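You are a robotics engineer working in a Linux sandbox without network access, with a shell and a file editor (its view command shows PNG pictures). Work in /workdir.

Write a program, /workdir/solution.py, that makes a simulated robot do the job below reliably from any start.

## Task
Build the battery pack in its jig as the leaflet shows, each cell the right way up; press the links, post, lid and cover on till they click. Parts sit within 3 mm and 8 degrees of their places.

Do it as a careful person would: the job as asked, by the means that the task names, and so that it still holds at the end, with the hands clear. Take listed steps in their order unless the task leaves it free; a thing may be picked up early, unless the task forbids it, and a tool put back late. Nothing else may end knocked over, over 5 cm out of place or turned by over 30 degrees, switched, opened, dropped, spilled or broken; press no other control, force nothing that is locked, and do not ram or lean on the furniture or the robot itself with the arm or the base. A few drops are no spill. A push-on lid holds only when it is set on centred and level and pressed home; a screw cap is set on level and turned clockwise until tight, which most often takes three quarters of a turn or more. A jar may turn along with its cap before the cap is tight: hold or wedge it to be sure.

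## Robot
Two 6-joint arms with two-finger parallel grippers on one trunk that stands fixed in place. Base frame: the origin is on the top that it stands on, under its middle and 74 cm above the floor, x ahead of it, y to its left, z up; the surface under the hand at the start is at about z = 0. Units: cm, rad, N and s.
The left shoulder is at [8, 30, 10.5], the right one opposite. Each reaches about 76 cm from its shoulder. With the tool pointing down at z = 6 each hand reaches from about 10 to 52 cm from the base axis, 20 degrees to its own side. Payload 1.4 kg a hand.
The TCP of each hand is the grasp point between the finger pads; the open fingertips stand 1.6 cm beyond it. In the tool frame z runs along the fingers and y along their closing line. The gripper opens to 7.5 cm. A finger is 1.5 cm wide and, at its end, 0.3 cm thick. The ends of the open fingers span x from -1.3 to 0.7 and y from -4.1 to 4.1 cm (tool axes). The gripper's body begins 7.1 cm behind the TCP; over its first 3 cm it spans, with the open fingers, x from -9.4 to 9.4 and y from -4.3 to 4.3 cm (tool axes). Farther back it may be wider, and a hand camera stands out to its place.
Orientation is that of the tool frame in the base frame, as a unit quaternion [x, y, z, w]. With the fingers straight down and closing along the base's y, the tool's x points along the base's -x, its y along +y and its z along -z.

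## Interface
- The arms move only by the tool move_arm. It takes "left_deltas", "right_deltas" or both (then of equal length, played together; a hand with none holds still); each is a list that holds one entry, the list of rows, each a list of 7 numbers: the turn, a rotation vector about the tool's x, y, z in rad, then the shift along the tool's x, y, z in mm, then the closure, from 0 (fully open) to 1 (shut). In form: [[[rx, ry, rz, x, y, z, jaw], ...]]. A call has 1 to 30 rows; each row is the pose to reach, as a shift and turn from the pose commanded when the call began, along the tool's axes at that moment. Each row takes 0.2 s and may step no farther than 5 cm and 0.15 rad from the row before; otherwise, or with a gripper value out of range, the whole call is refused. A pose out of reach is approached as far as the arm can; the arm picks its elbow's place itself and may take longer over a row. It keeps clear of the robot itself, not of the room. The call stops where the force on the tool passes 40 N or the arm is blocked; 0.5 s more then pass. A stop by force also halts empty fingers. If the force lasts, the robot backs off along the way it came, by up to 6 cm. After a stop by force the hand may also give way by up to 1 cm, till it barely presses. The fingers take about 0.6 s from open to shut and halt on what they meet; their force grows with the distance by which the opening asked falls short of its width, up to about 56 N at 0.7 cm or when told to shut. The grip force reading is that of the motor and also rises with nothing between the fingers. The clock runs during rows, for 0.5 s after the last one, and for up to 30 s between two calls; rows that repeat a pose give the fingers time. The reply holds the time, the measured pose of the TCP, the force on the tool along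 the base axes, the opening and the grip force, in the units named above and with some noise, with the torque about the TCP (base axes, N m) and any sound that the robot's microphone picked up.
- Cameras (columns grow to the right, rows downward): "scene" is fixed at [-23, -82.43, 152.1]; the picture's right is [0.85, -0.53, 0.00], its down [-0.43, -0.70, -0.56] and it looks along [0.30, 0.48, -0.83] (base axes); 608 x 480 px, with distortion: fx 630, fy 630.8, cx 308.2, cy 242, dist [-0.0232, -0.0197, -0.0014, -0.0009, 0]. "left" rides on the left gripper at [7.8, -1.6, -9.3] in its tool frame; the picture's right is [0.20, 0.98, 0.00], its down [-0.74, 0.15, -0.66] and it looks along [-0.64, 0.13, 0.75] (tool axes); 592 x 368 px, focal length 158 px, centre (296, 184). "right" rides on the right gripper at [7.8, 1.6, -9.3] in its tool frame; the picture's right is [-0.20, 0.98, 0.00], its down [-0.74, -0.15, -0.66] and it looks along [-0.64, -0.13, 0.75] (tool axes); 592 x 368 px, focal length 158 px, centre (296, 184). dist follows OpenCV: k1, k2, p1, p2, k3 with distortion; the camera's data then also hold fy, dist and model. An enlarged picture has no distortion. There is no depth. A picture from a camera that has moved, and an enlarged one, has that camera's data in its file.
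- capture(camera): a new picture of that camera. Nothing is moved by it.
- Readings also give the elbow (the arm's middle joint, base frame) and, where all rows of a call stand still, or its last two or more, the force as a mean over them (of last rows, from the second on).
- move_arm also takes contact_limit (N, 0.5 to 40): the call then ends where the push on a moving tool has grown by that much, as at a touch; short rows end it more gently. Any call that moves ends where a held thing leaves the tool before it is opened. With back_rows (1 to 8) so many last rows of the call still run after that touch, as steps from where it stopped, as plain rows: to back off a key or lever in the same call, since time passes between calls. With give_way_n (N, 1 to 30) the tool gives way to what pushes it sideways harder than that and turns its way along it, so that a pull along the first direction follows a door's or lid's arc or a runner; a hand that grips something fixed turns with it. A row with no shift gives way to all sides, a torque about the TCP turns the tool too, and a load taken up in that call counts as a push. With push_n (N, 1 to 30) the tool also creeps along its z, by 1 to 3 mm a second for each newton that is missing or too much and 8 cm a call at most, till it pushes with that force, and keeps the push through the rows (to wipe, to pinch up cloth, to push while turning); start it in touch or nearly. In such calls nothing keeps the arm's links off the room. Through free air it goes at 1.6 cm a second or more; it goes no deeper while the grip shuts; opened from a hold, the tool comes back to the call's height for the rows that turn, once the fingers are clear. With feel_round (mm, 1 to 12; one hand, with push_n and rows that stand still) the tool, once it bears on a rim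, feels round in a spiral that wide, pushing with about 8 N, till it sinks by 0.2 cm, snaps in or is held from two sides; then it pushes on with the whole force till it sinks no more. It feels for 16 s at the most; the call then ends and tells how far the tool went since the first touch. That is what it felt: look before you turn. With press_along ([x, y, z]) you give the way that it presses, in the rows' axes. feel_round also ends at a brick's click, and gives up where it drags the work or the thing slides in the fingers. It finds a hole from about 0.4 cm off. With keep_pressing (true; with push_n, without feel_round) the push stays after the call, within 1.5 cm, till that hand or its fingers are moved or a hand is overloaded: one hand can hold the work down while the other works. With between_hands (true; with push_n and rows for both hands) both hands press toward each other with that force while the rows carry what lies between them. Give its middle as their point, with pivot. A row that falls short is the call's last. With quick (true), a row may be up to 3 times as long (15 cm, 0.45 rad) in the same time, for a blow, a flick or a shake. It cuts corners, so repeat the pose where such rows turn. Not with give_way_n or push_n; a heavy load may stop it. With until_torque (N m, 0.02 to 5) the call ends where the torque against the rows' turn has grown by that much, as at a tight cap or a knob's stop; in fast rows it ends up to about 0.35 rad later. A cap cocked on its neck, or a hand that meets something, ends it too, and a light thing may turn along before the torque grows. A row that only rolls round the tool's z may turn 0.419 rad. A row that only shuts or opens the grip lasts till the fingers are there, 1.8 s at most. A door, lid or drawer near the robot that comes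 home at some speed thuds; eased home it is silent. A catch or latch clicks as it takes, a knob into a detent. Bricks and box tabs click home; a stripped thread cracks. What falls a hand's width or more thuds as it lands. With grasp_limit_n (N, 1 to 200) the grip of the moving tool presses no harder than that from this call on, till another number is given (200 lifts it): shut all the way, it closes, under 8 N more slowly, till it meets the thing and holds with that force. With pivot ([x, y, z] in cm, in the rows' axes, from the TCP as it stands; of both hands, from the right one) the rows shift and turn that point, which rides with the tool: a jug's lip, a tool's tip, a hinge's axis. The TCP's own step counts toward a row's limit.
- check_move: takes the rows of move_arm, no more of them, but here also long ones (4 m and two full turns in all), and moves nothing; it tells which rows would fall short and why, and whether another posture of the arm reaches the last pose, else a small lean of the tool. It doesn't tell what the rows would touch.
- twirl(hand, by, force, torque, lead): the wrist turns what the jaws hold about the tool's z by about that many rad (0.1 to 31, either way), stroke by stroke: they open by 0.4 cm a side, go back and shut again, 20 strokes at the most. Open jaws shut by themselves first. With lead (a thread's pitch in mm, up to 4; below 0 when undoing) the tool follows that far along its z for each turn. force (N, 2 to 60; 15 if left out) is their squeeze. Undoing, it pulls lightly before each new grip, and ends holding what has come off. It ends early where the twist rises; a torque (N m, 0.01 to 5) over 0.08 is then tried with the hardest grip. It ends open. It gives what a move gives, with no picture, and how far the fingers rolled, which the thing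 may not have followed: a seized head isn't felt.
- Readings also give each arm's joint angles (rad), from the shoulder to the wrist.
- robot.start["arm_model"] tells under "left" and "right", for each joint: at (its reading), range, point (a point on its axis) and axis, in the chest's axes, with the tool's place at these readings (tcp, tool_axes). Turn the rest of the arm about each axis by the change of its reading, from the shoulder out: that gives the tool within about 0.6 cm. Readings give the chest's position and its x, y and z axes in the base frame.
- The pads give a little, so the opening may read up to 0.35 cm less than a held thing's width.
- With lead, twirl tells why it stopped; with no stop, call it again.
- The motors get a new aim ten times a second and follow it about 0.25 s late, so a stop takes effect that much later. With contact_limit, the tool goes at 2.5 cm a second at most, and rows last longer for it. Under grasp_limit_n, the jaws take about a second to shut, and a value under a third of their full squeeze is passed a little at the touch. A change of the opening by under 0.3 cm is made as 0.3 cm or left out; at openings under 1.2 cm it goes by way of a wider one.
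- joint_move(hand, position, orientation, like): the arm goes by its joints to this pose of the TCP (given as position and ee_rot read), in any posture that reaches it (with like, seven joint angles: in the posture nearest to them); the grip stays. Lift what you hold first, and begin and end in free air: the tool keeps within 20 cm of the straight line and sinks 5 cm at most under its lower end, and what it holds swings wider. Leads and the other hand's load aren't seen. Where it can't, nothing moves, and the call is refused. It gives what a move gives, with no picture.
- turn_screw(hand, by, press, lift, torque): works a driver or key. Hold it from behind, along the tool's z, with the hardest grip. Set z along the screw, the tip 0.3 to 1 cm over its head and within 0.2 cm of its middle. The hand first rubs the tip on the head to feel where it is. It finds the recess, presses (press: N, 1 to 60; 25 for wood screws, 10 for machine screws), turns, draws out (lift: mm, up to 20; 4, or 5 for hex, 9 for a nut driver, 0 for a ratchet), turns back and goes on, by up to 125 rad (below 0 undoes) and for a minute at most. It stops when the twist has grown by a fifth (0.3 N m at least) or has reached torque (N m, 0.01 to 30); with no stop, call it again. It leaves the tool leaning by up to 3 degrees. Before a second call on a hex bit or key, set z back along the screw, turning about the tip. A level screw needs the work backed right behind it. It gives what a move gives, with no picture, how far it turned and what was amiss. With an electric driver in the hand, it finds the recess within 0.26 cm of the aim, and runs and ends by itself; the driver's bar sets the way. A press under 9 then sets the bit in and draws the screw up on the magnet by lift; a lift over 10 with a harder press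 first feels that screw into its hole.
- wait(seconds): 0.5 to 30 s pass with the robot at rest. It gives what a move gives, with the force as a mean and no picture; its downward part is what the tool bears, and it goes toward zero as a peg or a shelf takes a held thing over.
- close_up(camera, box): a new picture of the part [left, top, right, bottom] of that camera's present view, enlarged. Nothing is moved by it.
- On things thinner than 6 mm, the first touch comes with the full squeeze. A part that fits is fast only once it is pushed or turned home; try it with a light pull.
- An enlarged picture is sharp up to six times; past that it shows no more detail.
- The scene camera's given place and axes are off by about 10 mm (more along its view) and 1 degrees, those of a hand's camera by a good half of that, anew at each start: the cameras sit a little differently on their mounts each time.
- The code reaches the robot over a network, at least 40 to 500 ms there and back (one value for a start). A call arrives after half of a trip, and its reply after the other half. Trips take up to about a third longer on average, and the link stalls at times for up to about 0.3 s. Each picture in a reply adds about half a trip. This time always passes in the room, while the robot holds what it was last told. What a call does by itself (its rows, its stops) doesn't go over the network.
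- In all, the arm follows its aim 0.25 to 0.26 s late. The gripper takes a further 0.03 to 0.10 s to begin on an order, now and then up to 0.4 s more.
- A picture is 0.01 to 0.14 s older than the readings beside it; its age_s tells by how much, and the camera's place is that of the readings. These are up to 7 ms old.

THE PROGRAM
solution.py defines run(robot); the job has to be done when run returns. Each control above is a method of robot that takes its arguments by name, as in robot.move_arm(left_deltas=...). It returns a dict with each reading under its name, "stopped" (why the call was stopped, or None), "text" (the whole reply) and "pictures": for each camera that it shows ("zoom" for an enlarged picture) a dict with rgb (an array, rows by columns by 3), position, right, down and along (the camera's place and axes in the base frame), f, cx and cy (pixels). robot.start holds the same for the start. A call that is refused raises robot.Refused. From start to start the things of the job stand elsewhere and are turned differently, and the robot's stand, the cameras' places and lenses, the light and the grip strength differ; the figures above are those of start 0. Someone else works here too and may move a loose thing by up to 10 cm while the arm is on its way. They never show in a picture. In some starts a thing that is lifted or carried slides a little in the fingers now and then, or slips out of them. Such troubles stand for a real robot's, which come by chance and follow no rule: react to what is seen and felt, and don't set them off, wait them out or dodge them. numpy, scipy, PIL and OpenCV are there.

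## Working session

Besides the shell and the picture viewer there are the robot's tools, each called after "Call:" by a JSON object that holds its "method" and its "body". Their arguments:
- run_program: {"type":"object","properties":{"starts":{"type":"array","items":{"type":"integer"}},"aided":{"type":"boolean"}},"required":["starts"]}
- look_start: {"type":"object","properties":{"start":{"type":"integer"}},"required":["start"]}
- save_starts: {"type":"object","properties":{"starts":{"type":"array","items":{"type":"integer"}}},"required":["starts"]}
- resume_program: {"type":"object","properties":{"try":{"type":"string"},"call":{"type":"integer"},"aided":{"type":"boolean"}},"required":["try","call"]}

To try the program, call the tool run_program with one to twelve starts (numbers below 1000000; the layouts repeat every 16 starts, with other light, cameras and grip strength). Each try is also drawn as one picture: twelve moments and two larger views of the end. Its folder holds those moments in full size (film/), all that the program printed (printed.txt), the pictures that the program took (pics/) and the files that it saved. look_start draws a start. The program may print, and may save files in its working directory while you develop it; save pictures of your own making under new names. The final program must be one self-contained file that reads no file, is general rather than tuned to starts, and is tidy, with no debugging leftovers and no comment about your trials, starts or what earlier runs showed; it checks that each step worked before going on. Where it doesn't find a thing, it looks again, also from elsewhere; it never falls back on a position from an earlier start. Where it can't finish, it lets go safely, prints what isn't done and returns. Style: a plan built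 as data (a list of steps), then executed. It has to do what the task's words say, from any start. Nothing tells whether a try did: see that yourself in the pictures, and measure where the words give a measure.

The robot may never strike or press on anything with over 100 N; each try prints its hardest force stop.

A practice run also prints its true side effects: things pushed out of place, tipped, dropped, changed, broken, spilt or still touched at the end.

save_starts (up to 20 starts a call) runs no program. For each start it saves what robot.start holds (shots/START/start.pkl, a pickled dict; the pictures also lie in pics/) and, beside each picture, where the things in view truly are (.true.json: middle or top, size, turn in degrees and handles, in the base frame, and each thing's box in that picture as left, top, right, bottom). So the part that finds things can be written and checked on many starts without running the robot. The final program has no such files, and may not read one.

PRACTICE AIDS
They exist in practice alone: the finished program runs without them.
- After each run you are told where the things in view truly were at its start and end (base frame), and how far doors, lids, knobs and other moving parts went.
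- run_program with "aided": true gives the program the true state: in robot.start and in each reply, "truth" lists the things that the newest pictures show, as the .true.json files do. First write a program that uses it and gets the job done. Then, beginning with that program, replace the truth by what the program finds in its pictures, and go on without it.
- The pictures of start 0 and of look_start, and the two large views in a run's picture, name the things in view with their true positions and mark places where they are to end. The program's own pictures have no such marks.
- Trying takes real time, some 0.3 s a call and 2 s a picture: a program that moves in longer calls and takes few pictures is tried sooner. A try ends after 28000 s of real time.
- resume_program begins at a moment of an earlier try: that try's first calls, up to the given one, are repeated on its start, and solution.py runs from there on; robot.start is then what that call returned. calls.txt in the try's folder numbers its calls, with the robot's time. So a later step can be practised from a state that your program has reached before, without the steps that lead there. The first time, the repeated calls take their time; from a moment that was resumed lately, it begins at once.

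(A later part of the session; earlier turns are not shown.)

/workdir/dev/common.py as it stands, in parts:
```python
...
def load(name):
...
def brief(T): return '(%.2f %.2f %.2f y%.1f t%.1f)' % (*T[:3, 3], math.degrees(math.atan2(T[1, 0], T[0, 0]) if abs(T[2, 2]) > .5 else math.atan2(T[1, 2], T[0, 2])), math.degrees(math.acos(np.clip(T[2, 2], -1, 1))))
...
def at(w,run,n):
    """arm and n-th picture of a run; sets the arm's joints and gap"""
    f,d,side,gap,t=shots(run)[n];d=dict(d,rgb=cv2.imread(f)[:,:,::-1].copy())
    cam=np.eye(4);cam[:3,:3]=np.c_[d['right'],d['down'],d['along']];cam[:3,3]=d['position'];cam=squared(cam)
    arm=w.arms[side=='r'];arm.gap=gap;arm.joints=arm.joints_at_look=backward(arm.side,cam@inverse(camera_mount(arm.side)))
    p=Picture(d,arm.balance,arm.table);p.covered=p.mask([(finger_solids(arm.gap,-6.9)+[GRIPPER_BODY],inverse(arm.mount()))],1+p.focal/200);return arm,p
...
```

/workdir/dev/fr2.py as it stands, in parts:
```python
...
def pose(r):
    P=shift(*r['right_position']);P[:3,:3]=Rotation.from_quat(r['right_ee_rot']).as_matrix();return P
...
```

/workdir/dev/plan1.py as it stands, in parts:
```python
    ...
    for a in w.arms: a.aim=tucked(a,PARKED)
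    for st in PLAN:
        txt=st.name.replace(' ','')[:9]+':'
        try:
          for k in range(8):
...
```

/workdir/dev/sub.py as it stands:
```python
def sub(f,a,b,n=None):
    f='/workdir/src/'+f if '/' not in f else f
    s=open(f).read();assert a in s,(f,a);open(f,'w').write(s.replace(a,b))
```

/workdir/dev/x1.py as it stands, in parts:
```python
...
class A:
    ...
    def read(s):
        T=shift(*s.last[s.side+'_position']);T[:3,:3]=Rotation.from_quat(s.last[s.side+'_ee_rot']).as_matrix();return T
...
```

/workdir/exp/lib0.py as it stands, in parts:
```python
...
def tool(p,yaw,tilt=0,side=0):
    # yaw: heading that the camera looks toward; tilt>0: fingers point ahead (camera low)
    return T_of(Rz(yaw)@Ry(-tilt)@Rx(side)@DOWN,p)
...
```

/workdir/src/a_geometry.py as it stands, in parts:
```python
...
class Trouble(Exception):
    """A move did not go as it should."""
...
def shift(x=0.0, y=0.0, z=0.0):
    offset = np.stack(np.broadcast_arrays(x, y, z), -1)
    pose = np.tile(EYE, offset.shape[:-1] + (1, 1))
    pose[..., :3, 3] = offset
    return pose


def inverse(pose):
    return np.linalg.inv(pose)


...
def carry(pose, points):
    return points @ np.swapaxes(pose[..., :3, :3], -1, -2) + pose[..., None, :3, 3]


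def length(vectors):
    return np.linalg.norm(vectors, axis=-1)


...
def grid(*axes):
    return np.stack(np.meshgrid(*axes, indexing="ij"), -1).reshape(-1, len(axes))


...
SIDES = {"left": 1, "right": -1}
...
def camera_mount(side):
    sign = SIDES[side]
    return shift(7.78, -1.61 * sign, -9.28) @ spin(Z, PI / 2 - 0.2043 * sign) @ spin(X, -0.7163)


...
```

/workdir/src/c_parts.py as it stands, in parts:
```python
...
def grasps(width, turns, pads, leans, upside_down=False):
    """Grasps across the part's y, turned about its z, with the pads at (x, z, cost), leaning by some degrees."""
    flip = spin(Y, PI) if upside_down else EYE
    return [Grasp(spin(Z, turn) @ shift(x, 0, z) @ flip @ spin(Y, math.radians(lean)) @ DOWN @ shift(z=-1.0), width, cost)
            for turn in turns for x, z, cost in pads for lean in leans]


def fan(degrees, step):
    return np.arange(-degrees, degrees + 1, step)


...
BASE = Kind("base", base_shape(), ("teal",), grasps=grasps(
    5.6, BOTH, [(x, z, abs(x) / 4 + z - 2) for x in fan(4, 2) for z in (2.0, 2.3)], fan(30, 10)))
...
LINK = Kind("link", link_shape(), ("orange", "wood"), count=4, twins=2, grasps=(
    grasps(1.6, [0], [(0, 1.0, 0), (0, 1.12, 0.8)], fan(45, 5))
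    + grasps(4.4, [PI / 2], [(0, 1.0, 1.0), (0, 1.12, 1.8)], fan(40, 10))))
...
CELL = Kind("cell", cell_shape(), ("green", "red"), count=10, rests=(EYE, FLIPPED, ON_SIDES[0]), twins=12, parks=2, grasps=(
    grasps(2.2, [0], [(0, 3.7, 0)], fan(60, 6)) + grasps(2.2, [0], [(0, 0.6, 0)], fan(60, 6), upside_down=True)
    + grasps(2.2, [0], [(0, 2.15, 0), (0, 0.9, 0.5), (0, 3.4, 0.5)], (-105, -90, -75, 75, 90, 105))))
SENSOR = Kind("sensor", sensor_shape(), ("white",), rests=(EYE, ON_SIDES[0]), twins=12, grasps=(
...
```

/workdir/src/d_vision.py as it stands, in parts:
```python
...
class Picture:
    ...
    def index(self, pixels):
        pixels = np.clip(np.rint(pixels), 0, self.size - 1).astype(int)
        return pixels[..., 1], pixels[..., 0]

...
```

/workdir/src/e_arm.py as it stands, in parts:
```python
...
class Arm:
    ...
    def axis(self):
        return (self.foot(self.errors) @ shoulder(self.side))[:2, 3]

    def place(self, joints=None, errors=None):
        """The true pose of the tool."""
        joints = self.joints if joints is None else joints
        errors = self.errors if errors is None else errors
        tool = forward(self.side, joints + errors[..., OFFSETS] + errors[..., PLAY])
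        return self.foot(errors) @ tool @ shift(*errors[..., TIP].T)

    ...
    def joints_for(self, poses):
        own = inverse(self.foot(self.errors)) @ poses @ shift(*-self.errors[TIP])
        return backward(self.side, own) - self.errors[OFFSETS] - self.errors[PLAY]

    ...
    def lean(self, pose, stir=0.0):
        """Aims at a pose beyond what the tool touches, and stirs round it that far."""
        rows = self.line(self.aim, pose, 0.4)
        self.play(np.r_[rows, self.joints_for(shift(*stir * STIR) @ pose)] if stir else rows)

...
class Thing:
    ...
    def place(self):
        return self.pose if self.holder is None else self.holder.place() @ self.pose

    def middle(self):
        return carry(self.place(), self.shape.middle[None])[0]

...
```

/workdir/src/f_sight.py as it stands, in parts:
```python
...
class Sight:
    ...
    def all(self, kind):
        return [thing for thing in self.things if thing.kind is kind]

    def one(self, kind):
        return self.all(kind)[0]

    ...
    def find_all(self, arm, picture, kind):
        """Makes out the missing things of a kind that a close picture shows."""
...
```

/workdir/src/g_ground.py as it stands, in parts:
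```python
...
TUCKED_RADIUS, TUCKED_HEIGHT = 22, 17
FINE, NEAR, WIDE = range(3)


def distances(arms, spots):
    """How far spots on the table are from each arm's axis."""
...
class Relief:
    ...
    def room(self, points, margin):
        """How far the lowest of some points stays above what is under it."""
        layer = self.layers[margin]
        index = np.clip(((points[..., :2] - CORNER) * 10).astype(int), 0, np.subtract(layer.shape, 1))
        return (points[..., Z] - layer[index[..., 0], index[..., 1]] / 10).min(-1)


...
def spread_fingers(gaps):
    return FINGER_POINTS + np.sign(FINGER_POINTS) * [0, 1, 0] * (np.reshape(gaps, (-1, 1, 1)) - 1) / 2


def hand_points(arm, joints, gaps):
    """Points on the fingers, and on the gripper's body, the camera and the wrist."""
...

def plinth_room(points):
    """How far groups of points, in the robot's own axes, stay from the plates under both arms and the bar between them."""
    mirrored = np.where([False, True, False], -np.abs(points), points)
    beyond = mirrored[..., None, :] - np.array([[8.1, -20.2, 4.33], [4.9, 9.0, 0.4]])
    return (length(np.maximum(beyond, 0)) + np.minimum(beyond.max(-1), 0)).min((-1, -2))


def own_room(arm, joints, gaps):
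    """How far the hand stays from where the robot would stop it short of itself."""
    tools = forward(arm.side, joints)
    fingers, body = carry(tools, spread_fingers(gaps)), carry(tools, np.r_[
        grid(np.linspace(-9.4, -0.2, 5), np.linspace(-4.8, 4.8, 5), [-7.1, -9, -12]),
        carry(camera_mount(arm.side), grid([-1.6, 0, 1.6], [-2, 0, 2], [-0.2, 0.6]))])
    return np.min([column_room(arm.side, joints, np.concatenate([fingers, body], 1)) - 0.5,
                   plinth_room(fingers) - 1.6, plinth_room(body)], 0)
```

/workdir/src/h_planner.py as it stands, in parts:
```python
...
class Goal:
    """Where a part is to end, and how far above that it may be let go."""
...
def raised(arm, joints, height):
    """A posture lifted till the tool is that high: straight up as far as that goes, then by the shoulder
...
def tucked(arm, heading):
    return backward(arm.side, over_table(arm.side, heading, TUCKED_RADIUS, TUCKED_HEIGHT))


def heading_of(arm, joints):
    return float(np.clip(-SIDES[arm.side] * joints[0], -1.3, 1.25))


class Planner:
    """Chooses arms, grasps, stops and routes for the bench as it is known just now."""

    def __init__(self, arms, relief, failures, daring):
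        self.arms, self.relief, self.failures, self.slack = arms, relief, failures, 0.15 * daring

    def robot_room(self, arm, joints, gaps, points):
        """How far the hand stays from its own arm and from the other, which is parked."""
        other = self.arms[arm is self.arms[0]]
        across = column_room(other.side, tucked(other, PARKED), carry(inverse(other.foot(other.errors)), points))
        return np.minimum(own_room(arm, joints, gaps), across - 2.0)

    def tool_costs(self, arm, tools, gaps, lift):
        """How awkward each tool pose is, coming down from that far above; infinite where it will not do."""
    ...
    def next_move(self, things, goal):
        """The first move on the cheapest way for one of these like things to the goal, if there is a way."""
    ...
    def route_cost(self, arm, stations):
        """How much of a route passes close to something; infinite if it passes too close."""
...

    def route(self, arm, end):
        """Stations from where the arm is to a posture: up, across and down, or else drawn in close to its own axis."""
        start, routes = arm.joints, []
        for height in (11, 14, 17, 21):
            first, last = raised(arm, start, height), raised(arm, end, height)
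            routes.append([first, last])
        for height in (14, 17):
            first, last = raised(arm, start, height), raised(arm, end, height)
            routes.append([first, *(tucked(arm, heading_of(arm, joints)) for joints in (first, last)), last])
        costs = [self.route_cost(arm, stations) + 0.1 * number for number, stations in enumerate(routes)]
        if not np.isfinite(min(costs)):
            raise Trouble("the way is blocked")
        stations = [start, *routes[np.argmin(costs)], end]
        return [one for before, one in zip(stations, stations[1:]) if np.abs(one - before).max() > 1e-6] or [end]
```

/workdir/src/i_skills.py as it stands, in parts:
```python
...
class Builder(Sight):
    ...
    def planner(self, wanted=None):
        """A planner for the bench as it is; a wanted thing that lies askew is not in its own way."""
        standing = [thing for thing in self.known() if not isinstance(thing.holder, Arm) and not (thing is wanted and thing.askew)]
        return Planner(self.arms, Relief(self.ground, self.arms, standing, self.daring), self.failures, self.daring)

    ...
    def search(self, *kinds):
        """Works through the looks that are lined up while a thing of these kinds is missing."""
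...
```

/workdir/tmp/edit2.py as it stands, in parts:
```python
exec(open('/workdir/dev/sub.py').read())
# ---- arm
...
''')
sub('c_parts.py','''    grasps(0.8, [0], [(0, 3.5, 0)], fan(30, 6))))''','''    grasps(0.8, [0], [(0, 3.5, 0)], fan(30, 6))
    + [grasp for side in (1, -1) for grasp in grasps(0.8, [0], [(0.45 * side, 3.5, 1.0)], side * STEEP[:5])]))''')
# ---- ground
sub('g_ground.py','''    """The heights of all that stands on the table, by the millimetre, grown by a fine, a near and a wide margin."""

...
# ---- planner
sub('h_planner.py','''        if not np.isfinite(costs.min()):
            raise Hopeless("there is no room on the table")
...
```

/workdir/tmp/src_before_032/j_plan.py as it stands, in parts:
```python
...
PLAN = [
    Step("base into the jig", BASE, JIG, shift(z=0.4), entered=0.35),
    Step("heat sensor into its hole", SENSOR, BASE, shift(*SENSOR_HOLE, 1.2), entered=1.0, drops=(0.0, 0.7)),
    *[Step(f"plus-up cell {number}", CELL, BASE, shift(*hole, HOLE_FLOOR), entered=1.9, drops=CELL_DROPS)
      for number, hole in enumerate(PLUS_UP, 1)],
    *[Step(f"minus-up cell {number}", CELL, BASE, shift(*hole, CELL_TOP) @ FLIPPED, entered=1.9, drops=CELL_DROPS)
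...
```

View /workdir/tmp/a.png

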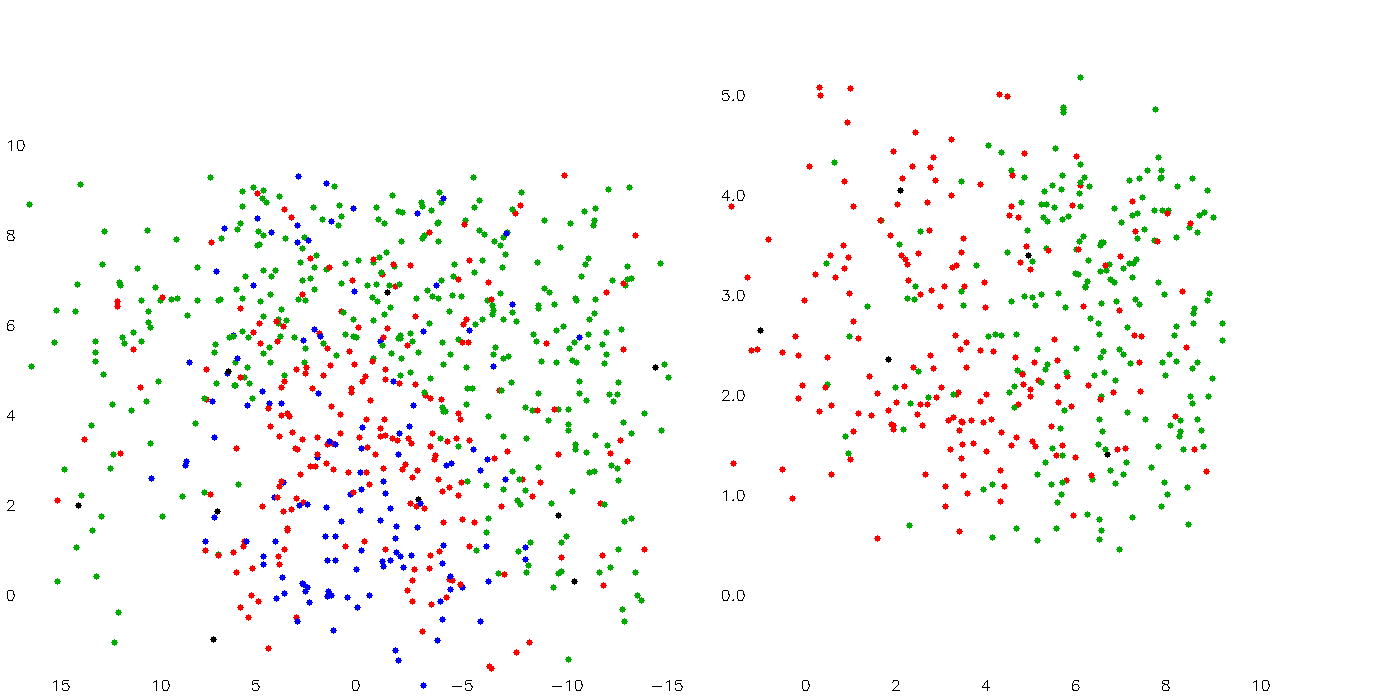

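```bash
cd /workdir && cat > tmp/t9.py <<'E'
exec(open('/workdir/dev/common.py').read())
from scipy.optimize import minimize
def why(t):
    m=re.search(r'row (\d+): ([^;]*); short by ([\d.]+)',t)
    return 'ok' if not m else m.group(1)+('B' if 'body' in m.group(2) else 'O')
out=pickle.load(open('runs/032_start67/probe.pkl','rb'))
D=[]
for s,g,T,t in out:
    k=why(t);U=shift(z=12-T[2,3])@T
    if k in('ok','2B'): D.append((s,g,T,k=='2B'))
y=np.array([d[3] for d in D])
G=grid(np.linspace(-9.4, -0.2, 5), np.linspace(-4.8, 4.8, 5), [-7.1, -9, -12])
F=np.array([carry(d[2],spread_fingers(d[1])[0]) for d in D]);B=np.array([carry(d[2],G) for d in D])
C=np.array([carry(d[2]@camera_mount(d[0]), grid([-1.6, 0, 1.6], [-2, 0, 2], [-0.2, 0.6])) for d in D])
def bx(P,a,b,c):
    q=np.stack([P[...,0]-a,np.abs(P[...,1])-b,P[...,2]-c],-1);return (length(np.maximum(q,0))+np.minimum(q.max(-1),0)).min(-1)
def cy(P,x,r): return (np.hypot(P[...,0]-x,P[...,1])-r).min(-1)
def foot(P):
    q=np.stack([P[...,0]-8.1,20.2-np.abs(P[...,1]),P[...,2]-4.33],-1);return (length(np.maximum(q,0))+np.minimum(q.max(-1),0)).min(-1)
base=np.min([foot(F)-1.6,foot(B),foot(C)],0)
M={'box':(lambda p:np.min([bx(F,*p[:2],60)-p[2],bx(B,*p[:2],60)-p[3],bx(C,*p[:2],60)-p[4],base],0),[1,2,1.6,0,0]),
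'cyl':(lambda p:np.min([cy(F,*p[:2])-p[2],cy(B,*p[:2]),cy(C,*p[:2])-p[3],base],0),[0,2,1.6,0]),
'box+plate':(lambda p:np.min([bx(F,*p[:2],60)-1.6,bx(B,*p[:2],60)-p[2],bx(C,*p[:2],60)-p[3],bx(F,*p[4:7])-1.6,base],0),[1,2,0,0,4,4,.5])}
for n,(f,x0) in M.items():
    best=min((minimize(lambda p:np.minimum(np.logaddexp(0,np.where(y,1,-1)*f(p)/.2),5).sum(),np.array(x0)+k*np.random.randn(len(x0)),method='Nelder-Mead',options=dict(maxfev=500)) for k in (0,.7,.7)),key=lambda r:r.fun)
    R=f(best.x);print(n,best.x,round(best.fun),'wrong',((R<0)!=y).sum(),'of',len(y),np.sort(R[(R<0)!=y]).round(1))
for k in np.flatnonzero((R>.7)&y): d=D[k];print(d[0],d[1],'%.1f'%R[k],d[2][:3,3].round(1),'z',d[2][:3,2].round(2),'x',d[2][:3,0].round(2))
E
python3 tmp/t9.py | cut -c1-400
```

```text
box [ 1.74   1.77   1.671 -1.593 -0.534] 206 wrong 71 of 566 [-0.9 -0.9 -0.8 -0.7 -0.7 -0.6 -0.5 -0.5 -0.5 -0.4 -0.4 -0.4 -0.4 -0.3 -0.2 -0.2 -0.2 -0.2 -0.2 -0.1 -0.1 -0.1 -0.1 -0.1 -0.1 -0.1 -0.  -0.   0.   0.   0.1  0.1  0.2  0.2  0.2  0.2  0.2  0.2  0.2
  0.3  0.4  0.4  0.4  0.4  0.5  0.5  0.5  0.5  0.6  0.6  0.6  0.6  0.7  0.7  0.9  0.9  1.1  1.4  1.5  1.6  1.8  1.8  2.   2.2  2.3  2.3  3.4  3.5  3.5  3.5  3.6]
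cyl [-0.519 -0.323  4.528  2.149] 212 wrong 69 of 566 [-1.1 -0.9 -0.8 -0.8 -0.6 -0.6 -0.5 -0.5 -0.5 -0.4 -0.4 -0.4 -0.3 -0.3 -0.3 -0.2 -0.2 -0.2 -0.2 -0.1 -0.1 -0.1 -0.1 -0.1 -0.   0.   0.   0.   0.1  0.1  0.1  0.1  0.1  0.2  0.2  0.3  0.3  0.4  0.4
  0.4  0.5  0.5  0.5  0.5  0.6  0.6  0.6  0.7  0.7  0.8  0.8  0.9  0.9  1.1  1.1  1.3  1.5  1.5  1.6  1.8  2.   2.2  2.3  2.3  3.4  3.5  3.5  3.5  3.6]
box+plate [ 1.585  0.697 -0.005 -0.016  3.471  3.141  3.492] 146 wrong 50 of 566 [-0.5 -0.4 -0.4 -0.3 -0.3 -0.2 -0.2 -0.2 -0.2 -0.2 -0.1 -0.1 -0.1 -0.1 -0.1 -0.1 -0.  -0.  -0.   0.   0.   0.1  0.1  0.1  0.1  0.2  0.2  0.3  0.3  0.4  0.4  0.5  0.5  0.6  0.6  0.9  0.9  1.1  1.5
  1.8  2.   2.   2.2  2.3  2.3  3.4  3.5  3.5  3.5  3.6]
right 0.0 1.8 [  3.1 -10.5   3.4] z [-0.11  0.42 -0.9 ] x [ 0.23 -0.87 -0.44]
right 0.0 3.5 [  8.6 -14.    4.6] z [ 0.08  0.37 -0.92] x [-0.19 -0.9  -0.38]
right 0.0 2.0 [  9.9 -10.4   2.9] z [ 0.06  0.38 -0.92] x [-0.16 -0.91 -0.38]
right 0.0 1.5 [  6.  -13.3   1.9] z [ 0.01  0.34 -0.94] x [-0.03 -0.94 -0.34]
right 4.3 2.0 [ 7.1 -9.7  1.9] z [-0.04  0.05 -1.  ] x [ 0.6  -0.79 -0.07]
right 4.3 3.5 [  6.2 -13.5   3.9] z [ 0.05  0.32 -0.95] x [-0.15 -0.93 -0.32]
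right 4.3 0.9 [  5.7 -13.4   2.9] z [-0.03 -0.26 -0.97] x [-0.12 -0.96  0.26]
right 4.3 2.3 [  3.7 -11.7   2.4] z [-0.05  0.31 -0.95] x [ 0.14 -0.94 -0.31]
right 4.3 3.6 [  4.7 -12.5   4.9] z [ 0.06  0.41 -0.91] x [-0.12 -0.9  -0.42]
right 4.3 3.4 [  9.6 -13.3   2.7] z [ 0.01  0.25 -0.97] x [-0.03 -0.97 -0.25]
left 0.0 1.1 [ 6.3 12.2  2.5] z [-0.09 -0.42 -0.91] x [ 0.19  0.89 -0.42]
left 0.0 2.2 [ 4.3 12.6  4.4] z [-0.23 -0.44 -0.87] x [ 0.4   0.77 -0.5 ]
left 4.3 0.9 [ 9.3 12.6  2.8] z [-0.09 -0.47 -0.88] x [ 0.17  0.86 -0.48]
left 4.3 3.5 [ 9.4 12.7  2.1] z [-0.03 -0.2  -0.98] x [ 0.14  0.97 -0.2 ]
left 4.3 2.3 [9.3 9.4 4.7] z [ 0.05 -0.49 -0.87] x [-0.09  0.86 -0.5 ]
```

```bash
cd /workdir && python3 - <<'E'
exec(open('dev/sub.py').read())
def cut(f,a,b,new):
    f='src/'+f;s=open(f).read();i=s.index(a);j=s.index(b,i) if b else len(s);open(f,'w').write(s[:i]+new+s[j:])
cut('g_ground.py','def plinth_room','def own_room','''def frame_room(points):
    """How far groups of points, in the robot's own axes, stay from its frame."""
    x, y, z = np.moveaxis(points[..., None], -2, 0)
    beyond = np.stack([x - FRAME[:, 0], np.abs(np.abs(y) - FRAME[:, 1]) - FRAME[:, 2], z - FRAME[:, 3]])
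    return (np.linalg.norm(np.maximum(beyond, 0), axis=0) + np.minimum(beyond.max(0), 0)).min((-1, -2))


''')
sub('g_ground.py','plinth_room','frame_room')
sub('g_ground.py','FINE, NEAR, WIDE = range(3)\n','''FINE, NEAR, WIDE = range(3)
# The boxes round the arms' feet, the mast's foot and the mast: front, middle to either side, half width, top.
FRAME = np.array([[8.1, 30, 9.8, 4.33], [3.5, 0, 3.2, 3.5], [1.6, 0, 1.0, 99]])
''')
E
cat > tmp/f2.py <<'E'
exec(open('/workdir/dev/common.py').read())
for d in ('029_start71','027_start55','029_start68','027_start49','029_start65','029_start64','029_start67'):
    w=load('runs/'+d+'/state.pkl');pl=w.planner();pl.slack=3
    for t in w.all(CELL):
        m=t.middle()
        if m[0]>14.5 or abs(m[1])<15: continue
        up=t.pose[2,2]>0;print(d[-7:],m.round(1),'up' if up else 'down')
        for a in w.arms:
          o=''
          for z,xs,op in ((3.7,[0],1.5),(4.05,[0],1.5),(4.05,[0],1.0),(3.7,[-.4,.4],1.5),(4.05,[-.4,.4],1.5),(4.05,[-.4,.4],1.0),(4.05,[-.8],1.0)):
            G=grasps(2.2,[0],[(x,z if up else 4.3-z,0) for x in xs],fan(60,6),not up);T=(t.pose@CELL.twins[:,None]@np.array([g.pose for g in G]));lean=np.tile(fan(60,6),(12,len(xs))).ravel();T=T.reshape(-1,4,4)
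            c=pl.tool_costs(a,T,2.2+op,3);ok=np.isfinite(c)
            if not ok.any(): o+=' - |';continue
            J=a.joints_for(np.stack([T[ok],shift(z=3)@T[ok]]));pts=np.concatenate(hand_points(a,J[0],np.full(ok.sum(),2.2+op)),1)
            r=np.min([pl.robot_room(a,j,np.full(ok.sum(),2.2+op),pts) for j in J],0);s=np.abs(lean[ok])<=30
            o+=' %.1f@%d (%.1f) |'%(r.max(),lean[ok][r.argmax()],r[s].max(initial=-9))
          print('    ',a.side[0],o)
E
python3 tmp/f2.py
```

```text
start71 [ 6.7 18.3  2.1] up
     l  -0.1@6 (-0.1) | -0.0@6 (-0.0) | 0.1@6 (0.1) | 0.3@6 (0.3) | 0.3@6 (0.3) | 0.4@6 (0.4) | -0.3@-18 (-0.3) |
     r  -1.2@-54 (-1.4) | -1.0@-60 (-1.2) | -0.8@-60 (-1.2) | -0.9@-54 (-1.1) | -0.6@-60 (-1.0) | -0.5@-60 (-1.0) | -0.2@-60 (-0.6) |
start71 [13.9 30.5  2.1] up
     l  -0.0@42 (-0.4) | -0.2@42 (-0.5) | -0.1@42 (-0.4) | 0.3@42 (-0.0) | 0.1@42 (-0.2) | 0.2@42 (-0.0) | -0.5@42 (-0.9) |
     r  - | -2.7@-60 (-9.0) | -2.6@-60 (-9.0) | -2.8@-54 (-9.0) | -2.3@-60 (-9.0) | -2.2@-60 (-9.0) | -1.8@-60 (-9.0) |
start55 [ 8.1 19.6  2.1] up
     l  0.3@6 (0.3) | 0.3@6 (0.3) | 0.3@6 (0.3) | 0.6@12 (0.6) | 0.6@6 (0.6) | 0.7@6 (0.7) | -0.1@-18 (-0.1) |
     r  -1.0@-54 (-1.1) | -0.8@-60 (-1.1) | -0.7@-60 (-1.0) | -0.7@-54 (-0.8) | -0.4@-60 (-0.7) | -0.4@-60 (-0.7) | -0.0@-60 (-0.5) |
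start68 [ 9.5 19.8  2.1] up
     l  0.3@24 (0.3) | 0.3@18 (0.3) | 0.2@18 (0.2) | 0.6@24 (0.6) | 0.6@24 (0.6) | 0.6@18 (0.6) | -0.5@18 (-0.5) |
     r  -0.3@-54 (-0.4) | -0.2@-60 (-0.2) | -0.3@-60 (-0.4) | -0.0@-36 (-0.1) | 0.1@-60 (0.0) | -0.0@-60 (-0.1) | 0.3@-60 (0.2) |
start49 [10.4 25.2  2.1] up
     l  1.2@24 (1.2) | 1.3@24 (1.3) | 1.3@24 (1.3) | 1.4@24 (1.4) | 1.4@24 (1.4) | 1.4@24 (1.4) | 0.7@24 (0.7) |
     r  2.2@-54 (-9.0) | 2.5@-60 (-1.5) | 2.5@-60 (-1.3) | 2.6@-54 (-1.8) | 2.7@-60 (-1.3) | 2.9@-60 (-1.1) | 3.1@-60 (-0.9) |
start49 [ 8.5 43.3  2.1] up
     l  4.3@24 (4.3) | 4.3@24 (4.3) | 4.3@24 (4.3) | 4.5@24 (4.5) | 4.5@24 (4.5) | 4.5@24 (4.5) | 4.1@36 (4.1) |
     r  - | - | - | - | - | - | - |
start65 [13.1 26.   2.1] up
     l  0.9@24 (0.9) | 0.8@24 (0.8) | 0.9@36 (0.9) | 1.2@24 (1.2) | 1.1@24 (1.1) | 1.3@24 (1.3) | 0.5@30 (0.5) |
     r  1.6@-54 (-1.3) | 2.1@-60 (1.8) | 2.2@-60 (1.8) | 1.9@-54 (-1.2) | 2.5@-60 (2.2) | 2.6@-60 (2.2) | 2.9@-60 (1.0) |
start65 [12.  44.2  2.1] up
     l  4.1@30 (4.1) | 4.2@30 (4.2) | 4.4@30 (4.4) | 4.3@36 (4.2) | 4.3@36 (4.2) | 4.5@30 (4.5) | 4.3@30 (4.3) |
     r  - | - | - | - | - | - | - |
start64 [13.8 27.5  2.1] up
     l  1.2@36 (1.1) | 1.1@36 (1.0) | 1.3@36 (1.1) | 1.5@36 (1.4) | 1.4@36 (1.3) | 1.5@36 (1.4) | 0.7@36 (0.6) |
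     r  0.1@-48 (-9.0) | 0.7@-54 (-9.0) | 0.8@-54 (-9.0) | 0.5@-48 (-9.0) | 1.1@-54 (-9.0) | 1.2@-54 (-9.0) | 1.5@-54 (-9.0) |
start67 [13.3 25.   2.1] up
     l  1.9@24 (1.9) | 2.0@30 (2.0) | 2.1@30 (2.1) | 2.2@24 (2.2) | 2.3@30 (2.3) | 2.4@30 (2.4) | 1.5@30 (1.5) |
     r  1.4@-54 (-0.6) | 1.6@-60 (-0.4) | 1.8@-60 (-0.4) | 1.6@-54 (-0.3) | 1.8@-60 (-0.1) | 2.0@-60 (-0.1) | 2.2@-60 (0.2) |
```

```bash
cd /workdir && sed -i 's/for z,xs,op in .*/for z,xs,op in ((3.7,[0],1.5),(3.7,[-.38],1.5),(3.7,[.38],1.5)):/' tmp/f2.py && python3 tmp/f2.py | head -12; grep -n "NEXT_MOVE.* cell (\(6\|13\)\.\|TROUBLE\|^  P.*g2\.[01]" runs/029_start71/out.txt | grep -B1 -A1 "NEXT_MOVE" | cut -c1-170 | tail -32
```

```text
start71 [ 6.7 18.3  2.1] up
     l  -0.1@6 (-0.1) | -0.4@6 (-0.4) | 0.3@6 (0.3) |
     r  -1.2@-54 (-1.4) | -0.9@-54 (-1.1) | -1.2@-12 (-1.2) |
start71 [13.9 30.5  2.1] up
     l  -0.0@42 (-0.4) | -0.3@42 (-0.7) | 0.3@42 (-0.0) |
     r  - | -2.8@-54 (-9.0) | - |
start55 [ 8.1 19.6  2.1] up
     l  0.3@6 (0.3) | -0.1@6 (-0.1) | 0.6@12 (0.6) |
     r  -1.0@-54 (-1.1) | -0.7@-54 (-0.8) | -1.3@-54 (-1.5) |
start68 [ 9.5 19.8  2.1] up
     l  0.3@24 (0.3) | -0.1@24 (-0.1) | 0.6@24 (0.6) |
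     r  -0.3@-54 (-0.4) | -0.0@-36 (-0.1) | -0.5@-54 (-0.6) |
268:  P l t300.0 n1 [26.27  1.36  6.66] off [-0.1  -0.39  0.19] c F [-2.  2. -1.] g2.11 
276:NEXT_MOVE left cell (6.72 18.23 -0.00 y-32.7 t0.1) w2.2 tool [ 6.63 18.29  4.69] tilt 6  drop 0.00 final False cpu 0.3/49
297:NEXT_MOVE left cell (6.70 18.17 -0.02 y-32.7 t0.0) w2.2 tool [ 6.6  18.18  4.67] tilt 6  drop 0.00 final False cpu 0.3/53
310:NEXT_MOVE right cell (6.67 18.16 -0.03 y-32.7 t0.1) w2.2 tool [ 7.17 17.85  4.48] tilt 36  drop 0.00 final False cpu 0.3/55
325:NEXT_MOVE left cell (6.43 18.38 -0.03 y-32.7 t0.2) w2.2 tool [ 6.4  18.47  4.67] tilt 6  drop 0.00 final False cpu 0.2/57
344:  P l t393.0 n1 [ 6.59 18.15  4.45] off [ 0.78  1.77 -0.16] c F [-1. -2.  2.] g2.10 
345:  P l t394.7 n5 [ 6.59 18.32  7.3 ] off [ 0.05  1.78 -1.48] w F [-0.  0. -2.] g2.10 
347:NEXT_MOVE left cell (6.57 18.35 2.81 y-62.8 t0.3) w2.2 tool [29.17 -1.14  6.56] tilt 7 (29.17 -1.13 0.62 y-83.1 t0.1) drop 1.45 final True cpu 0.1/59
348:  P l t399.9 n18 [29.05 -0.84 10.29] off [-1.2   2.97 -8.01] w F [ 1. -1. -0.] g2.10 
--
359:  P l t410.8 n1 [29.16 -1.15  6.57] off [-0.4  -0.28 -0.01] c F [ 1. -1. -0.] g2.10 
372:NEXT_MOVE left cell (13.83 30.55 0.00 y6.8 t0.0) w2.2 tool [14.23 30.85  4.57] tilt 30  drop 0.00 final False cpu 6.0/68
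386:NEXT_MOVE left cell (13.85 30.53 0.01 y6.8 t0.0) w2.2 tool [14.25 30.83  4.57] tilt 30  drop 0.00 final False cpu 8.1/77
399:NEXT_MOVE left cell (13.83 30.55 0.01 y6.8 t0.0) w2.2 tool [14.23 30.85  4.58] tilt 30  drop 0.00 final False cpu 7.0/85
412:NEXT_MOVE left cell (13.88 30.54 0.01 y6.8 t0.0) w2.2 tool [14.28 30.84  4.58] tilt 30  drop 0.00 final False cpu 6.5/93
432:  P l t516.5 n1 [26.66 22.05  4.55] off [ 1.22 -1.69  3.  ] c F [ 0. -1.  0.] g2.13 
--
603:  P l t771.1 n1 [26.72 -1.32  6.64] off [ 0.1  -0.29 -0.32] c F [ 1. -1.  1.] g2.11 
611:NEXT_MOVE left cell (13.85 30.50 0.01 y6.8 t0.0) w2.2 tool [14.39 30.9   4.46] tilt 42  drop 0.00 final False cpu 7.9/146
620:  P l t801.3 n1 [14.28 30.95  4.44] off [1.01 1.35 1.14] c F [ 0. -0.  0.] g2.11 
```

```bash
cd /workdir && python3 - <<'E'
exec(open('dev/sub.py').read())
sub('c_parts.py','''    + grasps(2.2, [0], [(0, 2.15, 0)''','''    + grasps(2.2, [0], [(0.38, 3.7, 0.8)], range(0, 49, 6)) + grasps(2.2, [0], [(-0.38, 0.6, 0.8)], range(0, 49, 6), True)
    + grasps(2.2, [0], [(0, 2.15, 0)''')
E
(python3 dev/plan1.py runs/029_start{64,65,67,68,71,69,70} 2>&1 | cut -c1-420 > tmp/o1.txt) & python3 dev/plan1.py runs/027_start{49,51,55,60,62} runs/029_start{72,73,74,75,77} 2>&1 | cut -c1-420; wait; cat tmp/o1.txt
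```

```text
start49 29s baseintot:L10>10 | heatsenso:R6>6 | L12>12 | L12>12 | L12>12d1.4 | L6>6d1.4 | R42>42d1.4 | L12>12d1.4 | L12>12d1.4 | L12>12d1.4 | L24>24d1.8 | L18>18d1.8 | R10>10 | L5>5 | R5>5 | R30>30 | terminalp:L20 !!!the way is blocked | lid:R20>20 | contactco:R20>20
start51 31s baseintot:L20>20 | heatsenso:R6>6 | L6>6 | L12>12 | L0>0 | L36>36d1.8 | R36>36d1.8 | L6>6d1.4 | L6>6d1.4 | L6>6d1.4 | L6>6d1.4 | L12>12d1.8 | L5>5 | R5>5 | R5>5 | R10>10 | terminalp:L0>(17,-3)0 R30>60 | lid:R10>10 | contactco:L30 !!!the way is blocked
start55 38s baseintot:L20>20 | heatsenso:R6>6 | L6>6 | L6>6 | L0>0 | L6>(16,2)6 R0>0 | L30>30d1.8 | L6>6d1.4 | L6>6d1.4 | L6>6d1.4 | L6>6d1.4 | L12>12d1.8 | L5>5 | R5>5 | R5>5 | L30>30 | terminalp:R30>60 | lid:R10>10 | contactco:R20>20
start60 29s baseintot:R0>0 | heatsenso:R18>18 | R6>6 | R0>0 | R6>6 | R24>24d1.8 | R30>30 | R0>0d1.4 | R0>0d1.4 | R6>6d1.4 | R6>6d1.4 | R6>6d1.4 | R0>0 | R0>0 | R10>10 | ?R40>40 | terminalp:R35>(32,-49)55 R10>10 | lid:R20>20 | contactco:R10>10
start62 12s baseintot:L10>10 | heatsenso:R0>0 | L6>6 | L12>12 | L12>12d1.4 | L12>12d1.4 | L12>12 | L6>6d1.4 | L6>6d1.4 | L12>12d1.4 | L24>24d1.8 | L18>18d1.8 | R5>5 | R5>5 | R0>0 | R0>0 | terminalp:R30>60 | lid:R10>10 | contactco:R10>10
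start72 33s baseintot:R10>10 | heatsenso:R12>12 | R0>0 | R0>0 | R0>0 | R6>6 | R0>0 | R0>0d1.4 | R0>0d1.4 | R0>0d1.4 | R0>0d1.4 | R6>6d1.4 | R0>0 | R5>5 | R35>35 | R40>40 | terminalp:R20>(18,-68)20 R45>(26,-49)45 R0>0 | lid:R10>10 | contactco:R10>10
start73 9s baseintot:R0>0 | heatsenso:R12>12 | R0>0 | R0>0 | R12>12 | R0>0 | R12>12 | R0>0d1.4 | R0>0d1.4 | R0>0d1.4 | R0>0d1.4 | R0>0d1.4 | R0>0 | R0>0 | R10>10 | R15>15 | terminalp:R30>60 | lid:R10>10 | contactco:R10>10
start74 32s baseintot:L0>0 | heatsenso:R6>6 | L12>12 | L6>6 | L6>6d1.4 | L0>0 | L12>12 | L6>6d1.4 | L6>6d1.8 | L6>6d1.4 | L6>6d1.4 | L6>6d1.4 | L5>5 | R10>10 | R10>10 | L0>0 | terminalp:R0>(29,-16)0 L30>60 | lid:R10>(14,-12)10 L10>10 | contactco:L20>20
start75 23s baseintot:L10>10 | heatsenso:R12>12 | L6>6 | L12>12 | L30>30d1.8 | L36>36d1.8 | L24>24d1.8 | L6>6d1.4 | L6>6d1.4 | L12>12d1.4 | L24>24d1.8 | L12>12d1.4 | R10>10 | R10>10 | R10>10 | R10>10 | terminalp:R10>(18,-16)10 R30>60 | lid:R20>20 | contactco:R20>20
start77 18s baseintot:R10>10 | heatsenso:R12>12 | R0>0 | R0>0 | R0>0 | R12>12 | R6>6 | R0>0d1.4 | R0>0d1.4 | R0>0d1.4 | R0>0d1.4 | R0>0d1.4 | R0>0 | R0>0 | R20>20 | R20>20 | terminalp:R45>(23,-50)45 R0>0 | lid:R20>20 | contactco:R0>0
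start64 33s baseintot:L0>(40,40)0 L0>0 | heatsenso:R12>12 | L12>12 | L6>6 | L0>0 | L12>12d1.4 | L24>24d1.8 | L6>6d1.4 | L6>6d1.4 | L12>12d1.4 | L24>24d1.8 | L12>12d1.8 | L5>5 | R10>10 | R5>5 | L20>20 | terminalp:L20>(14,-5)20 R30>60 | lid:R20>20 | contactco:R20>20
start65 27s baseintot:L10>10 | heatsenso:R6>6 | L12>12 | L12>12 | L12>12d1.4 | L12>12d1.4 | R48>48d1.8 | L12>12d1.4 | L12>12d1.4 | L12>12d1.4 | L12>12d1.4 | L18>18d1.8 | L10>10 | R10>10 | R5>5 | R25>25 | terminalp:L10 !!!the way is blocked | lid:R20>20 | contactco:R20>20
start67 29s baseintot:L20>20 | heatsenso:R6>6 | L6>6 | L12>12 | L0>0 | L6>6 | R42>42d1.4 | L6>6d1.4 | L6>6d1.4 | L6>6d1.4 | L6>6d1.4 | L12>12d1.8 | L5>5 | R5>5 | R5>5 | R10>10 | terminalp:L0>(17,-3)0 R30>60 | lid:R10>10 | contactco:L30 !!!the way is blocked
start68 24s baseintot:L20>20 | heatsenso:R0>0 | L6>6 | L12>12 | L12>12d1.4 | R12>12 | L24>(14,4)24 R6>6 | L6>6d1.4 | L6>6d1.4 | R24>24d1.8 | L30>30d1.8 | L18>18d1.8 | R5>5 | R0>0 | R20>20 | R0>0 | terminalp:R30>60 | lid:R10>10 | contactco:L10>10
start71 46s baseintot:L10>10 | heatsenso:R6>6 | L6>6 | L12>12 | L0>0 | L6>(16,0)6 R0>0 | L36>36d1.8 | L6>6d1.4 | L6>6d1.4 | L6>6d1.4 | L12>12d1.4 | L12>12d1.4 | L5>5 | R5>5 | R5>5 | L30>30 | terminalp:R30>60 | lid:R10>10 | contactco:R20>20
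start69 27s baseintot:R0>0 | heatsenso:R0>0 | R6>6 | L12>12 | L18>18d1.4 | L24>24d1.8 | L18>18 | R18>18d1.8 | L12>12d1.8 | R24>24d1.8 | L30>30d1.8 | L24>24d1.8 | R5>5 | R5>5 | R0>0 | R25>25 | terminalp:R10>(35,2)10 R30>60 | lid:R10>10 | contactco:R10>10
start70 24s baseintot:L10>10 | heatsenso:R6>6 | L6>6 | L12>12 | L6>6d1.4 | L12>12d1.4 | L18>18 | L6>6d1.4 | L6>6d1.4 | L12>12d1.4 | L12>12d1.4 | L12>12d1.4 | L5>5 | R5>5 | R5>5 | R5>5 | terminalp:R0>(14,-4)0 R30>60 | lid:R10>10 | contactco:R20>20
```

```bash
cd /workdir && cat > tmp/f3.py <<'E'
exec(open('/workdir/dev/common.py').read())
_rc=Planner.route_cost;_r=Planner.route
def route(self,arm,end):
    try: return _r(self,arm,end)
    except Trouble:
        print('FROM',brief(arm.place()),arm.joints,'TO',brief(arm.place(end)))
        def rc(self,arm,stations):
            joints = np.concatenate([np.linspace(start, end, int(np.abs(end - start).max() / 0.025) + 2) for start, end in zip(stations, stations[1:])])
            points = np.concatenate(hand_points(arm, joints, arm.gap), 1);near=self.relief.room(points,NEAR);aside=self.robot_room(arm,joints,arm.gap,points);k=near.argmin()
            bad=np.array([self.relief.room(p[None],NEAR) for p in points[k]])
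            print('  near %.1f at %d/%d'%(near.min(),k,len(near)),points[k][bad.argmin()].round(1),'aside %.1f at %d'%(aside.min(),aside.argmin()),[arm.place(s)[:3,3].round(0).tolist() for s in stations]);return np.inf
        Planner.route_cost=rc
        try: _r(self,arm,end)
        finally: Planner.route_cost=_rc
Planner.route=route
exec(open('dev/plan1.py').read().split('\n',1)[1].replace('for st in PLAN:','for st in PLAN:\n        if st.kind is CELL or st.kind is LINK:\n            t=[t for t in w.all(st.kind) if t.loose][0];t.holder=w.one(BASE);t.pose=st.seat;continue'))
E
python3 tmp/f3.py runs/029_start{65,67} | cut -c1-250
```

```text
FROM (7.15 -16.87 5.24 y-165.5 t170.0) [-1.375  0.743  1.119  1.329 -0.182  1.583] TO (16.43 -14.50 5.24 y-0.0 t170.0)
  near -6.1 at 61/133 [ 5.3 -1.6 18.9] aside 2.1 at 42 [[7.0, -17.0, 11.0], [16.0, -14.0, 11.0]]
  near -4.3 at 62/133 [ 5.4 -0.8 20.7] aside 1.5 at 41 [[7.0, -17.0, 14.0], [16.0, -14.0, 14.0]]
  near -2.4 at 62/133 [ 5.2  0.  22.6] aside 0.8 at 39 [[7.0, -16.0, 17.0], [16.0, -14.0, 17.0]]
  near -0.0 at 60/133 [ 4.3  0.9 25. ] aside -0.1 at 37 [[7.0, -16.0, 21.0], [16.0, -13.0, 21.0]]
  near -0.1 at 15/137 [ 1.7 -6.2 24.9] aside -0.6 at 33 [[7.0, -17.0, 14.0], [11.0, 7.0, 17.0], [11.0, 7.0, 17.0], [16.0, -14.0, 14.0]]
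  near 1.0 at 32/137 [ 1.9  3.9 26. ] aside -0.9 at 32 [[7.0, -16.0, 17.0], [11.0, 7.0, 17.0], [11.0, 7.0, 17.0], [16.0, -14.0, 17.0]]
start65 17s baseintot:L10>10 | heatsenso:R6>6 | terminalp:L10 !!!the way is blocked | lid:R20>20 | contactco:R20>20
FROM (6.00 -7.48 5.17 y-152.5 t150.0) [-1.244  0.331  1.911  0.783 -0.542  1.814] TO (26.17 7.61 12.67 y9.4 t150.0)
  near -7.2 at 48/142 [ 4.2  5.  17.8] aside -0.8 at 30 [[6.0, -7.0, 11.0], [26.0, 8.0, 13.0]]
  near -4.8 at 48/142 [ 4.2  5.  20.2] aside -0.8 at 30 [[6.0, -7.0, 14.0], [26.0, 8.0, 14.0]]
  near -1.8 at 48/142 [ 4.2  5.  23.2] aside -0.8 at 29 [[6.0, -7.0, 17.0], [26.0, 8.0, 17.0]]
  near 2.2 at 48/142 [ 4.2  5.  27.2] aside -0.8 at 29 [[6.0, -7.0, 21.0], [26.0, 8.0, 21.0]]
  near -12.5 at 15/145 [ 5.5 -2.7 12.5] aside -1.0 at 30 [[6.0, -7.0, 14.0], [13.0, 10.0, 17.0], [13.0, 10.0, 17.0], [26.0, 8.0, 14.0]]
  near -10.5 at 25/145 [ 6.5  0.  14.5] aside -0.9 at 26 [[6.0, -7.0, 17.0], [13.0, 10.0, 17.0], [13.0, 10.0, 17.0], [26.0, 8.0, 17.0]]
start67 16s baseintot:L20>20 | heatsenso:R6>6 | terminalp:L0>(17,-3)0 R30>60 | lid:R10>10 | contactco:L30 !!!the way is blocked
```

```bash
cd /workdir && python3 - <<'E'
exec(open('dev/sub.py').read())
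def cut(f,a,b,new):
    f='src/'+f;s=open(f).read();i=s.index(a);j=s.index(b,i) if b else len(s);open(f,'w').write(s[:i]+new+s[j:])
cut('h_planner.py','    def route(self',None,'''    def route(self, arm, end):
        """Stations from where the arm is to a posture: up, across and down, or else first swung away from the
        mast, or drawn in close to its own axis."""
        start = arm.joints
        routes = [[raised(arm, start, height), raised(arm, end, height)] for height in (11, 14, 17, 21)]
        routes += [[first, swung(arm, first), swung(arm, last), last] for first, last in routes[:2]] + [
            [first, tucked(arm, heading_of(arm, first)), tucked(arm, heading_of(arm, last)), last] for first, last in routes[1:3]]
        costs = [self.route_cost(arm, stations) + 0.1 * number for number, stations in enumerate(routes)]
        if not np.isfinite(min(costs)):
            raise Trouble("the way is blocked")
        stations = [start, *routes[np.argmin(costs)], end]
        return [one for before, one in zip(stations, stations[1:]) if np.abs(one - before).max() > 1e-6] or [end]
''')
sub('h_planner.py','''class Planner:''','''def swung(arm, joints):
    """The same posture, turned away from the mast."""
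    return np.r_[-SIDES[arm.side] * min(heading_of(arm, joints), 0.8), joints[1:]]


class Planner:''')
E
python3 tmp/f3.py runs/029_start{65,67} runs/027_start{49,51} | cut -c1-250
cat > tmp/s2.py <<'E'
exec(open('/workdir/dev/common.py').read())
for run,st,ns,kind,i in (('64',2,[130],CELL,11),('65',1,[84],BASE,0),('73',5,[98],BASE,0),('77',2,[232,233],CELL,10)):
    run='runs/029_start'+run;w=load(run+'/trouble_%02d.pkl'%st);w.at_work=True
    for a in w.arms:
        if a.held: a.held.pose=a.held.holder=None;a.held=None
    for n in ns:
        arm,p=at(w,run,n);w.find_all(arm,p,kind)
    step=PLAN[i]
    for t in [t for t in w.all(kind) if t.askew]:
        t0=time.time();m=w.planner(t).next_move([t],Goal(w.one(step.onto).place()@step.seat,step.drops));print(run,brief(t.pose),m and (m.arm.side,m.tool[:3,3],'z',m.tool[:3,2],'y',m.tool[:3,1],m.grasp.cost),'%.0fs'%(time.time()-t0))
        if m:
            a=m.arm;P=t.pose;a.held=t;a.width=a.gap=m.grasp.width;t.holder=a;t.pose=inverse(m.grasp.pose);a.joints=a.joints_for(shift(z=3)@m.tool)
            m=w.planner().next_move([t],Goal(w.one(step.onto).place()@step.seat,step.drops));print('    then',brief(m.target),m.final,m.tool[:3,2]);a.held=None;t.holder=None;t.pose=P
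E
python3 tmp/s2.py
```

```text
start65 17s baseintot:L10>10 | heatsenso:R6>6 | terminalp:L10>(13,-14)10 R30>60 | lid:R20>20 | contactco:R20>20
FROM (6.00 -7.48 5.17 y-152.5 t150.0) [-1.244  0.331  1.911  0.783 -0.542  1.814] TO (26.17 7.61 12.67 y9.4 t150.0)
  near -7.2 at 48/142 [ 4.2  5.  17.8] aside -0.8 at 30 [[6.0, -7.0, 11.0], [26.0, 8.0, 13.0]]
  near -4.8 at 48/142 [ 4.2  5.  20.2] aside -0.8 at 30 [[6.0, -7.0, 14.0], [26.0, 8.0, 14.0]]
  near -1.8 at 48/142 [ 4.2  5.  23.2] aside -0.8 at 29 [[6.0, -7.0, 17.0], [26.0, 8.0, 17.0]]
  near 2.2 at 48/142 [ 4.2  5.  27.2] aside -0.8 at 29 [[6.0, -7.0, 21.0], [26.0, 8.0, 21.0]]
  near -2.8 at 77/180 [25.3  8.9  6.8] aside 4.2 at 0 [[6.0, -7.0, 11.0], [22.0, -4.0, 11.0], [34.0, 18.0, 13.0], [26.0, 8.0, 13.0]]
  near -0.5 at 78/180 [25.4  9.1  9.1] aside 4.2 at 0 [[6.0, -7.0, 14.0], [22.0, -4.0, 14.0], [34.0, 18.0, 14.0], [26.0, 8.0, 14.0]]
  near -12.5 at 15/145 [ 5.5 -2.7 12.5] aside -1.0 at 30 [[6.0, -7.0, 14.0], [13.0, 10.0, 17.0], [13.0, 10.0, 17.0], [26.0, 8.0, 14.0]]
  near -10.5 at 25/145 [ 6.5  0.  14.5] aside -0.9 at 26 [[6.0, -7.0, 17.0], [13.0, 10.0, 17.0], [13.0, 10.0, 17.0], [26.0, 8.0, 17.0]]
start67 16s baseintot:L20>20 | heatsenso:R6>6 | terminalp:L0>(17,-3)0 R30>60 | lid:R10>10 | contactco:L30* !!!the way is blocked
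start49 16s baseintot:L10>10 | heatsenso:R6>6 | terminalp:L20>(18,-10)20 R30>60 | lid:R20>20 | contactco:R20>20
FROM (5.94 -7.57 5.16 y-154.1 t150.0) [-1.24   0.333  1.905  0.792 -0.542  1.804] TO (26.38 6.90 12.67 y7.9 t149.9)
  near -7.1 at 47/141 [ 4.3  4.8 17.9] aside -0.7 at 29 [[6.0, -8.0, 11.0], [26.0, 7.0, 13.0]]
  near -4.7 at 47/141 [ 4.3  4.8 20.3] aside -0.7 at 29 [[6.0, -8.0, 14.0], [26.0, 7.0, 14.0]]
  near -1.7 at 47/141 [ 4.3  4.8 23.3] aside -0.7 at 29 [[6.0, -8.0, 17.0], [26.0, 7.0, 17.0]]
  near 2.3 at 47/141 [ 4.3  4.8 27.3] aside -0.7 at 29 [[6.0, -8.0, 21.0], [26.0, 7.0, 21.0]]
  near -2.9 at 77/179 [25.6  8.3  6.7] aside 4.3 at 0 [[6.0, -8.0, 11.0], [22.0, -4.0, 11.0], [34.0, 18.0, 13.0], [26.0, 7.0, 13.0]]
  near -0.6 at 77/179 [25.6  8.3  9. ] aside 4.2 at 0 [[6.0, -8.0, 14.0], [22.0, -4.0, 14.0], [34.0, 18.0, 14.0], [26.0, 7.0, 14.0]]
  near -12.5 at 20/145 [ 6.1 -1.5 12.5] aside -1.0 at 30 [[6.0, -8.0, 14.0], [14.0, 10.0, 17.0], [14.0, 10.0, 17.0], [26.0, 7.0, 14.0]]
  near -10.4 at 24/145 [ 6.5 -0.3 14.6] aside -1.0 at 26 [[6.0, -8.0, 17.0], [14.0, 10.0, 17.0], [14.0, 10.0, 17.0], [26.0, 7.0, 17.0]]
start51 24s baseintot:L20>20 | heatsenso:R6>6 | terminalp:L0>(17,-3)0 R30>60 | lid:R10>10 | contactco:L30* !!!the way is blocked
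runs/029_start64 (24.19 23.11 3.03 y69.1 t103.9) ('left', array([25.006, 25.29 ,  3.486]), 'z', array([-0.07 , -0.231, -0.971]), 'y', array([-0.936,  0.352, -0.017]), 0) 11s
    then (18.65 13.43 1.12 y30.0 t90.0) False [ 0.  0. -1.]
runs/029_start65 (33.44 4.03 0.83 y-69.3 t14.1) ('left', array([34.014,  4.498,  3.693]), 'z', array([-0.103, -0.368, -0.924]), 'y', array([ 0.905,  0.352, -0.241]), np.float64(0.0)) 0s
    then (28.12 1.78 0.36 y-78.1 t0.1) True [ 0.069 -0.335 -0.94 ]
runs/029_start73 (29.55 -35.65 1.24 y134.3 t0.3) ('right', array([ 29.569, -35.639,   4.243]), 'z', array([-0.005, -0.003, -1.   ]), 'y', array([ 0.716,  0.698, -0.006]), np.float64(0.0)) 0s
    then (30.74 -32.87 0.38 y98.2 t0.2) True [-0.001 -0.003 -1.   ]
runs/029_start77 (29.20 -7.24 2.64 y-75.1 t91.1) ('right', array([29.233, -7.355,  3.504]), 'z', array([ 0.125, -0.467, -0.876]), 'y', array([-0.967, -0.257, -0.001]), 0) 6s
    then (29.64 -34.93 4.98 y98.1 t179.9) True [ 0.123 -0.857 -0.5  ]
runs/029_start77 (28.06 -2.85 2.59 y15.7 t90.6) ('right', array([27.862, -2.908,  3.183]), 'z', array([ 0.773,  0.217, -0.596]), 'y', array([-0.27 ,  0.963, -0.   ]), 0) 5s
    then (29.64 -34.93 4.98 y98.1 t179.9) True [-0.218 -0.545 -0.809]
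```

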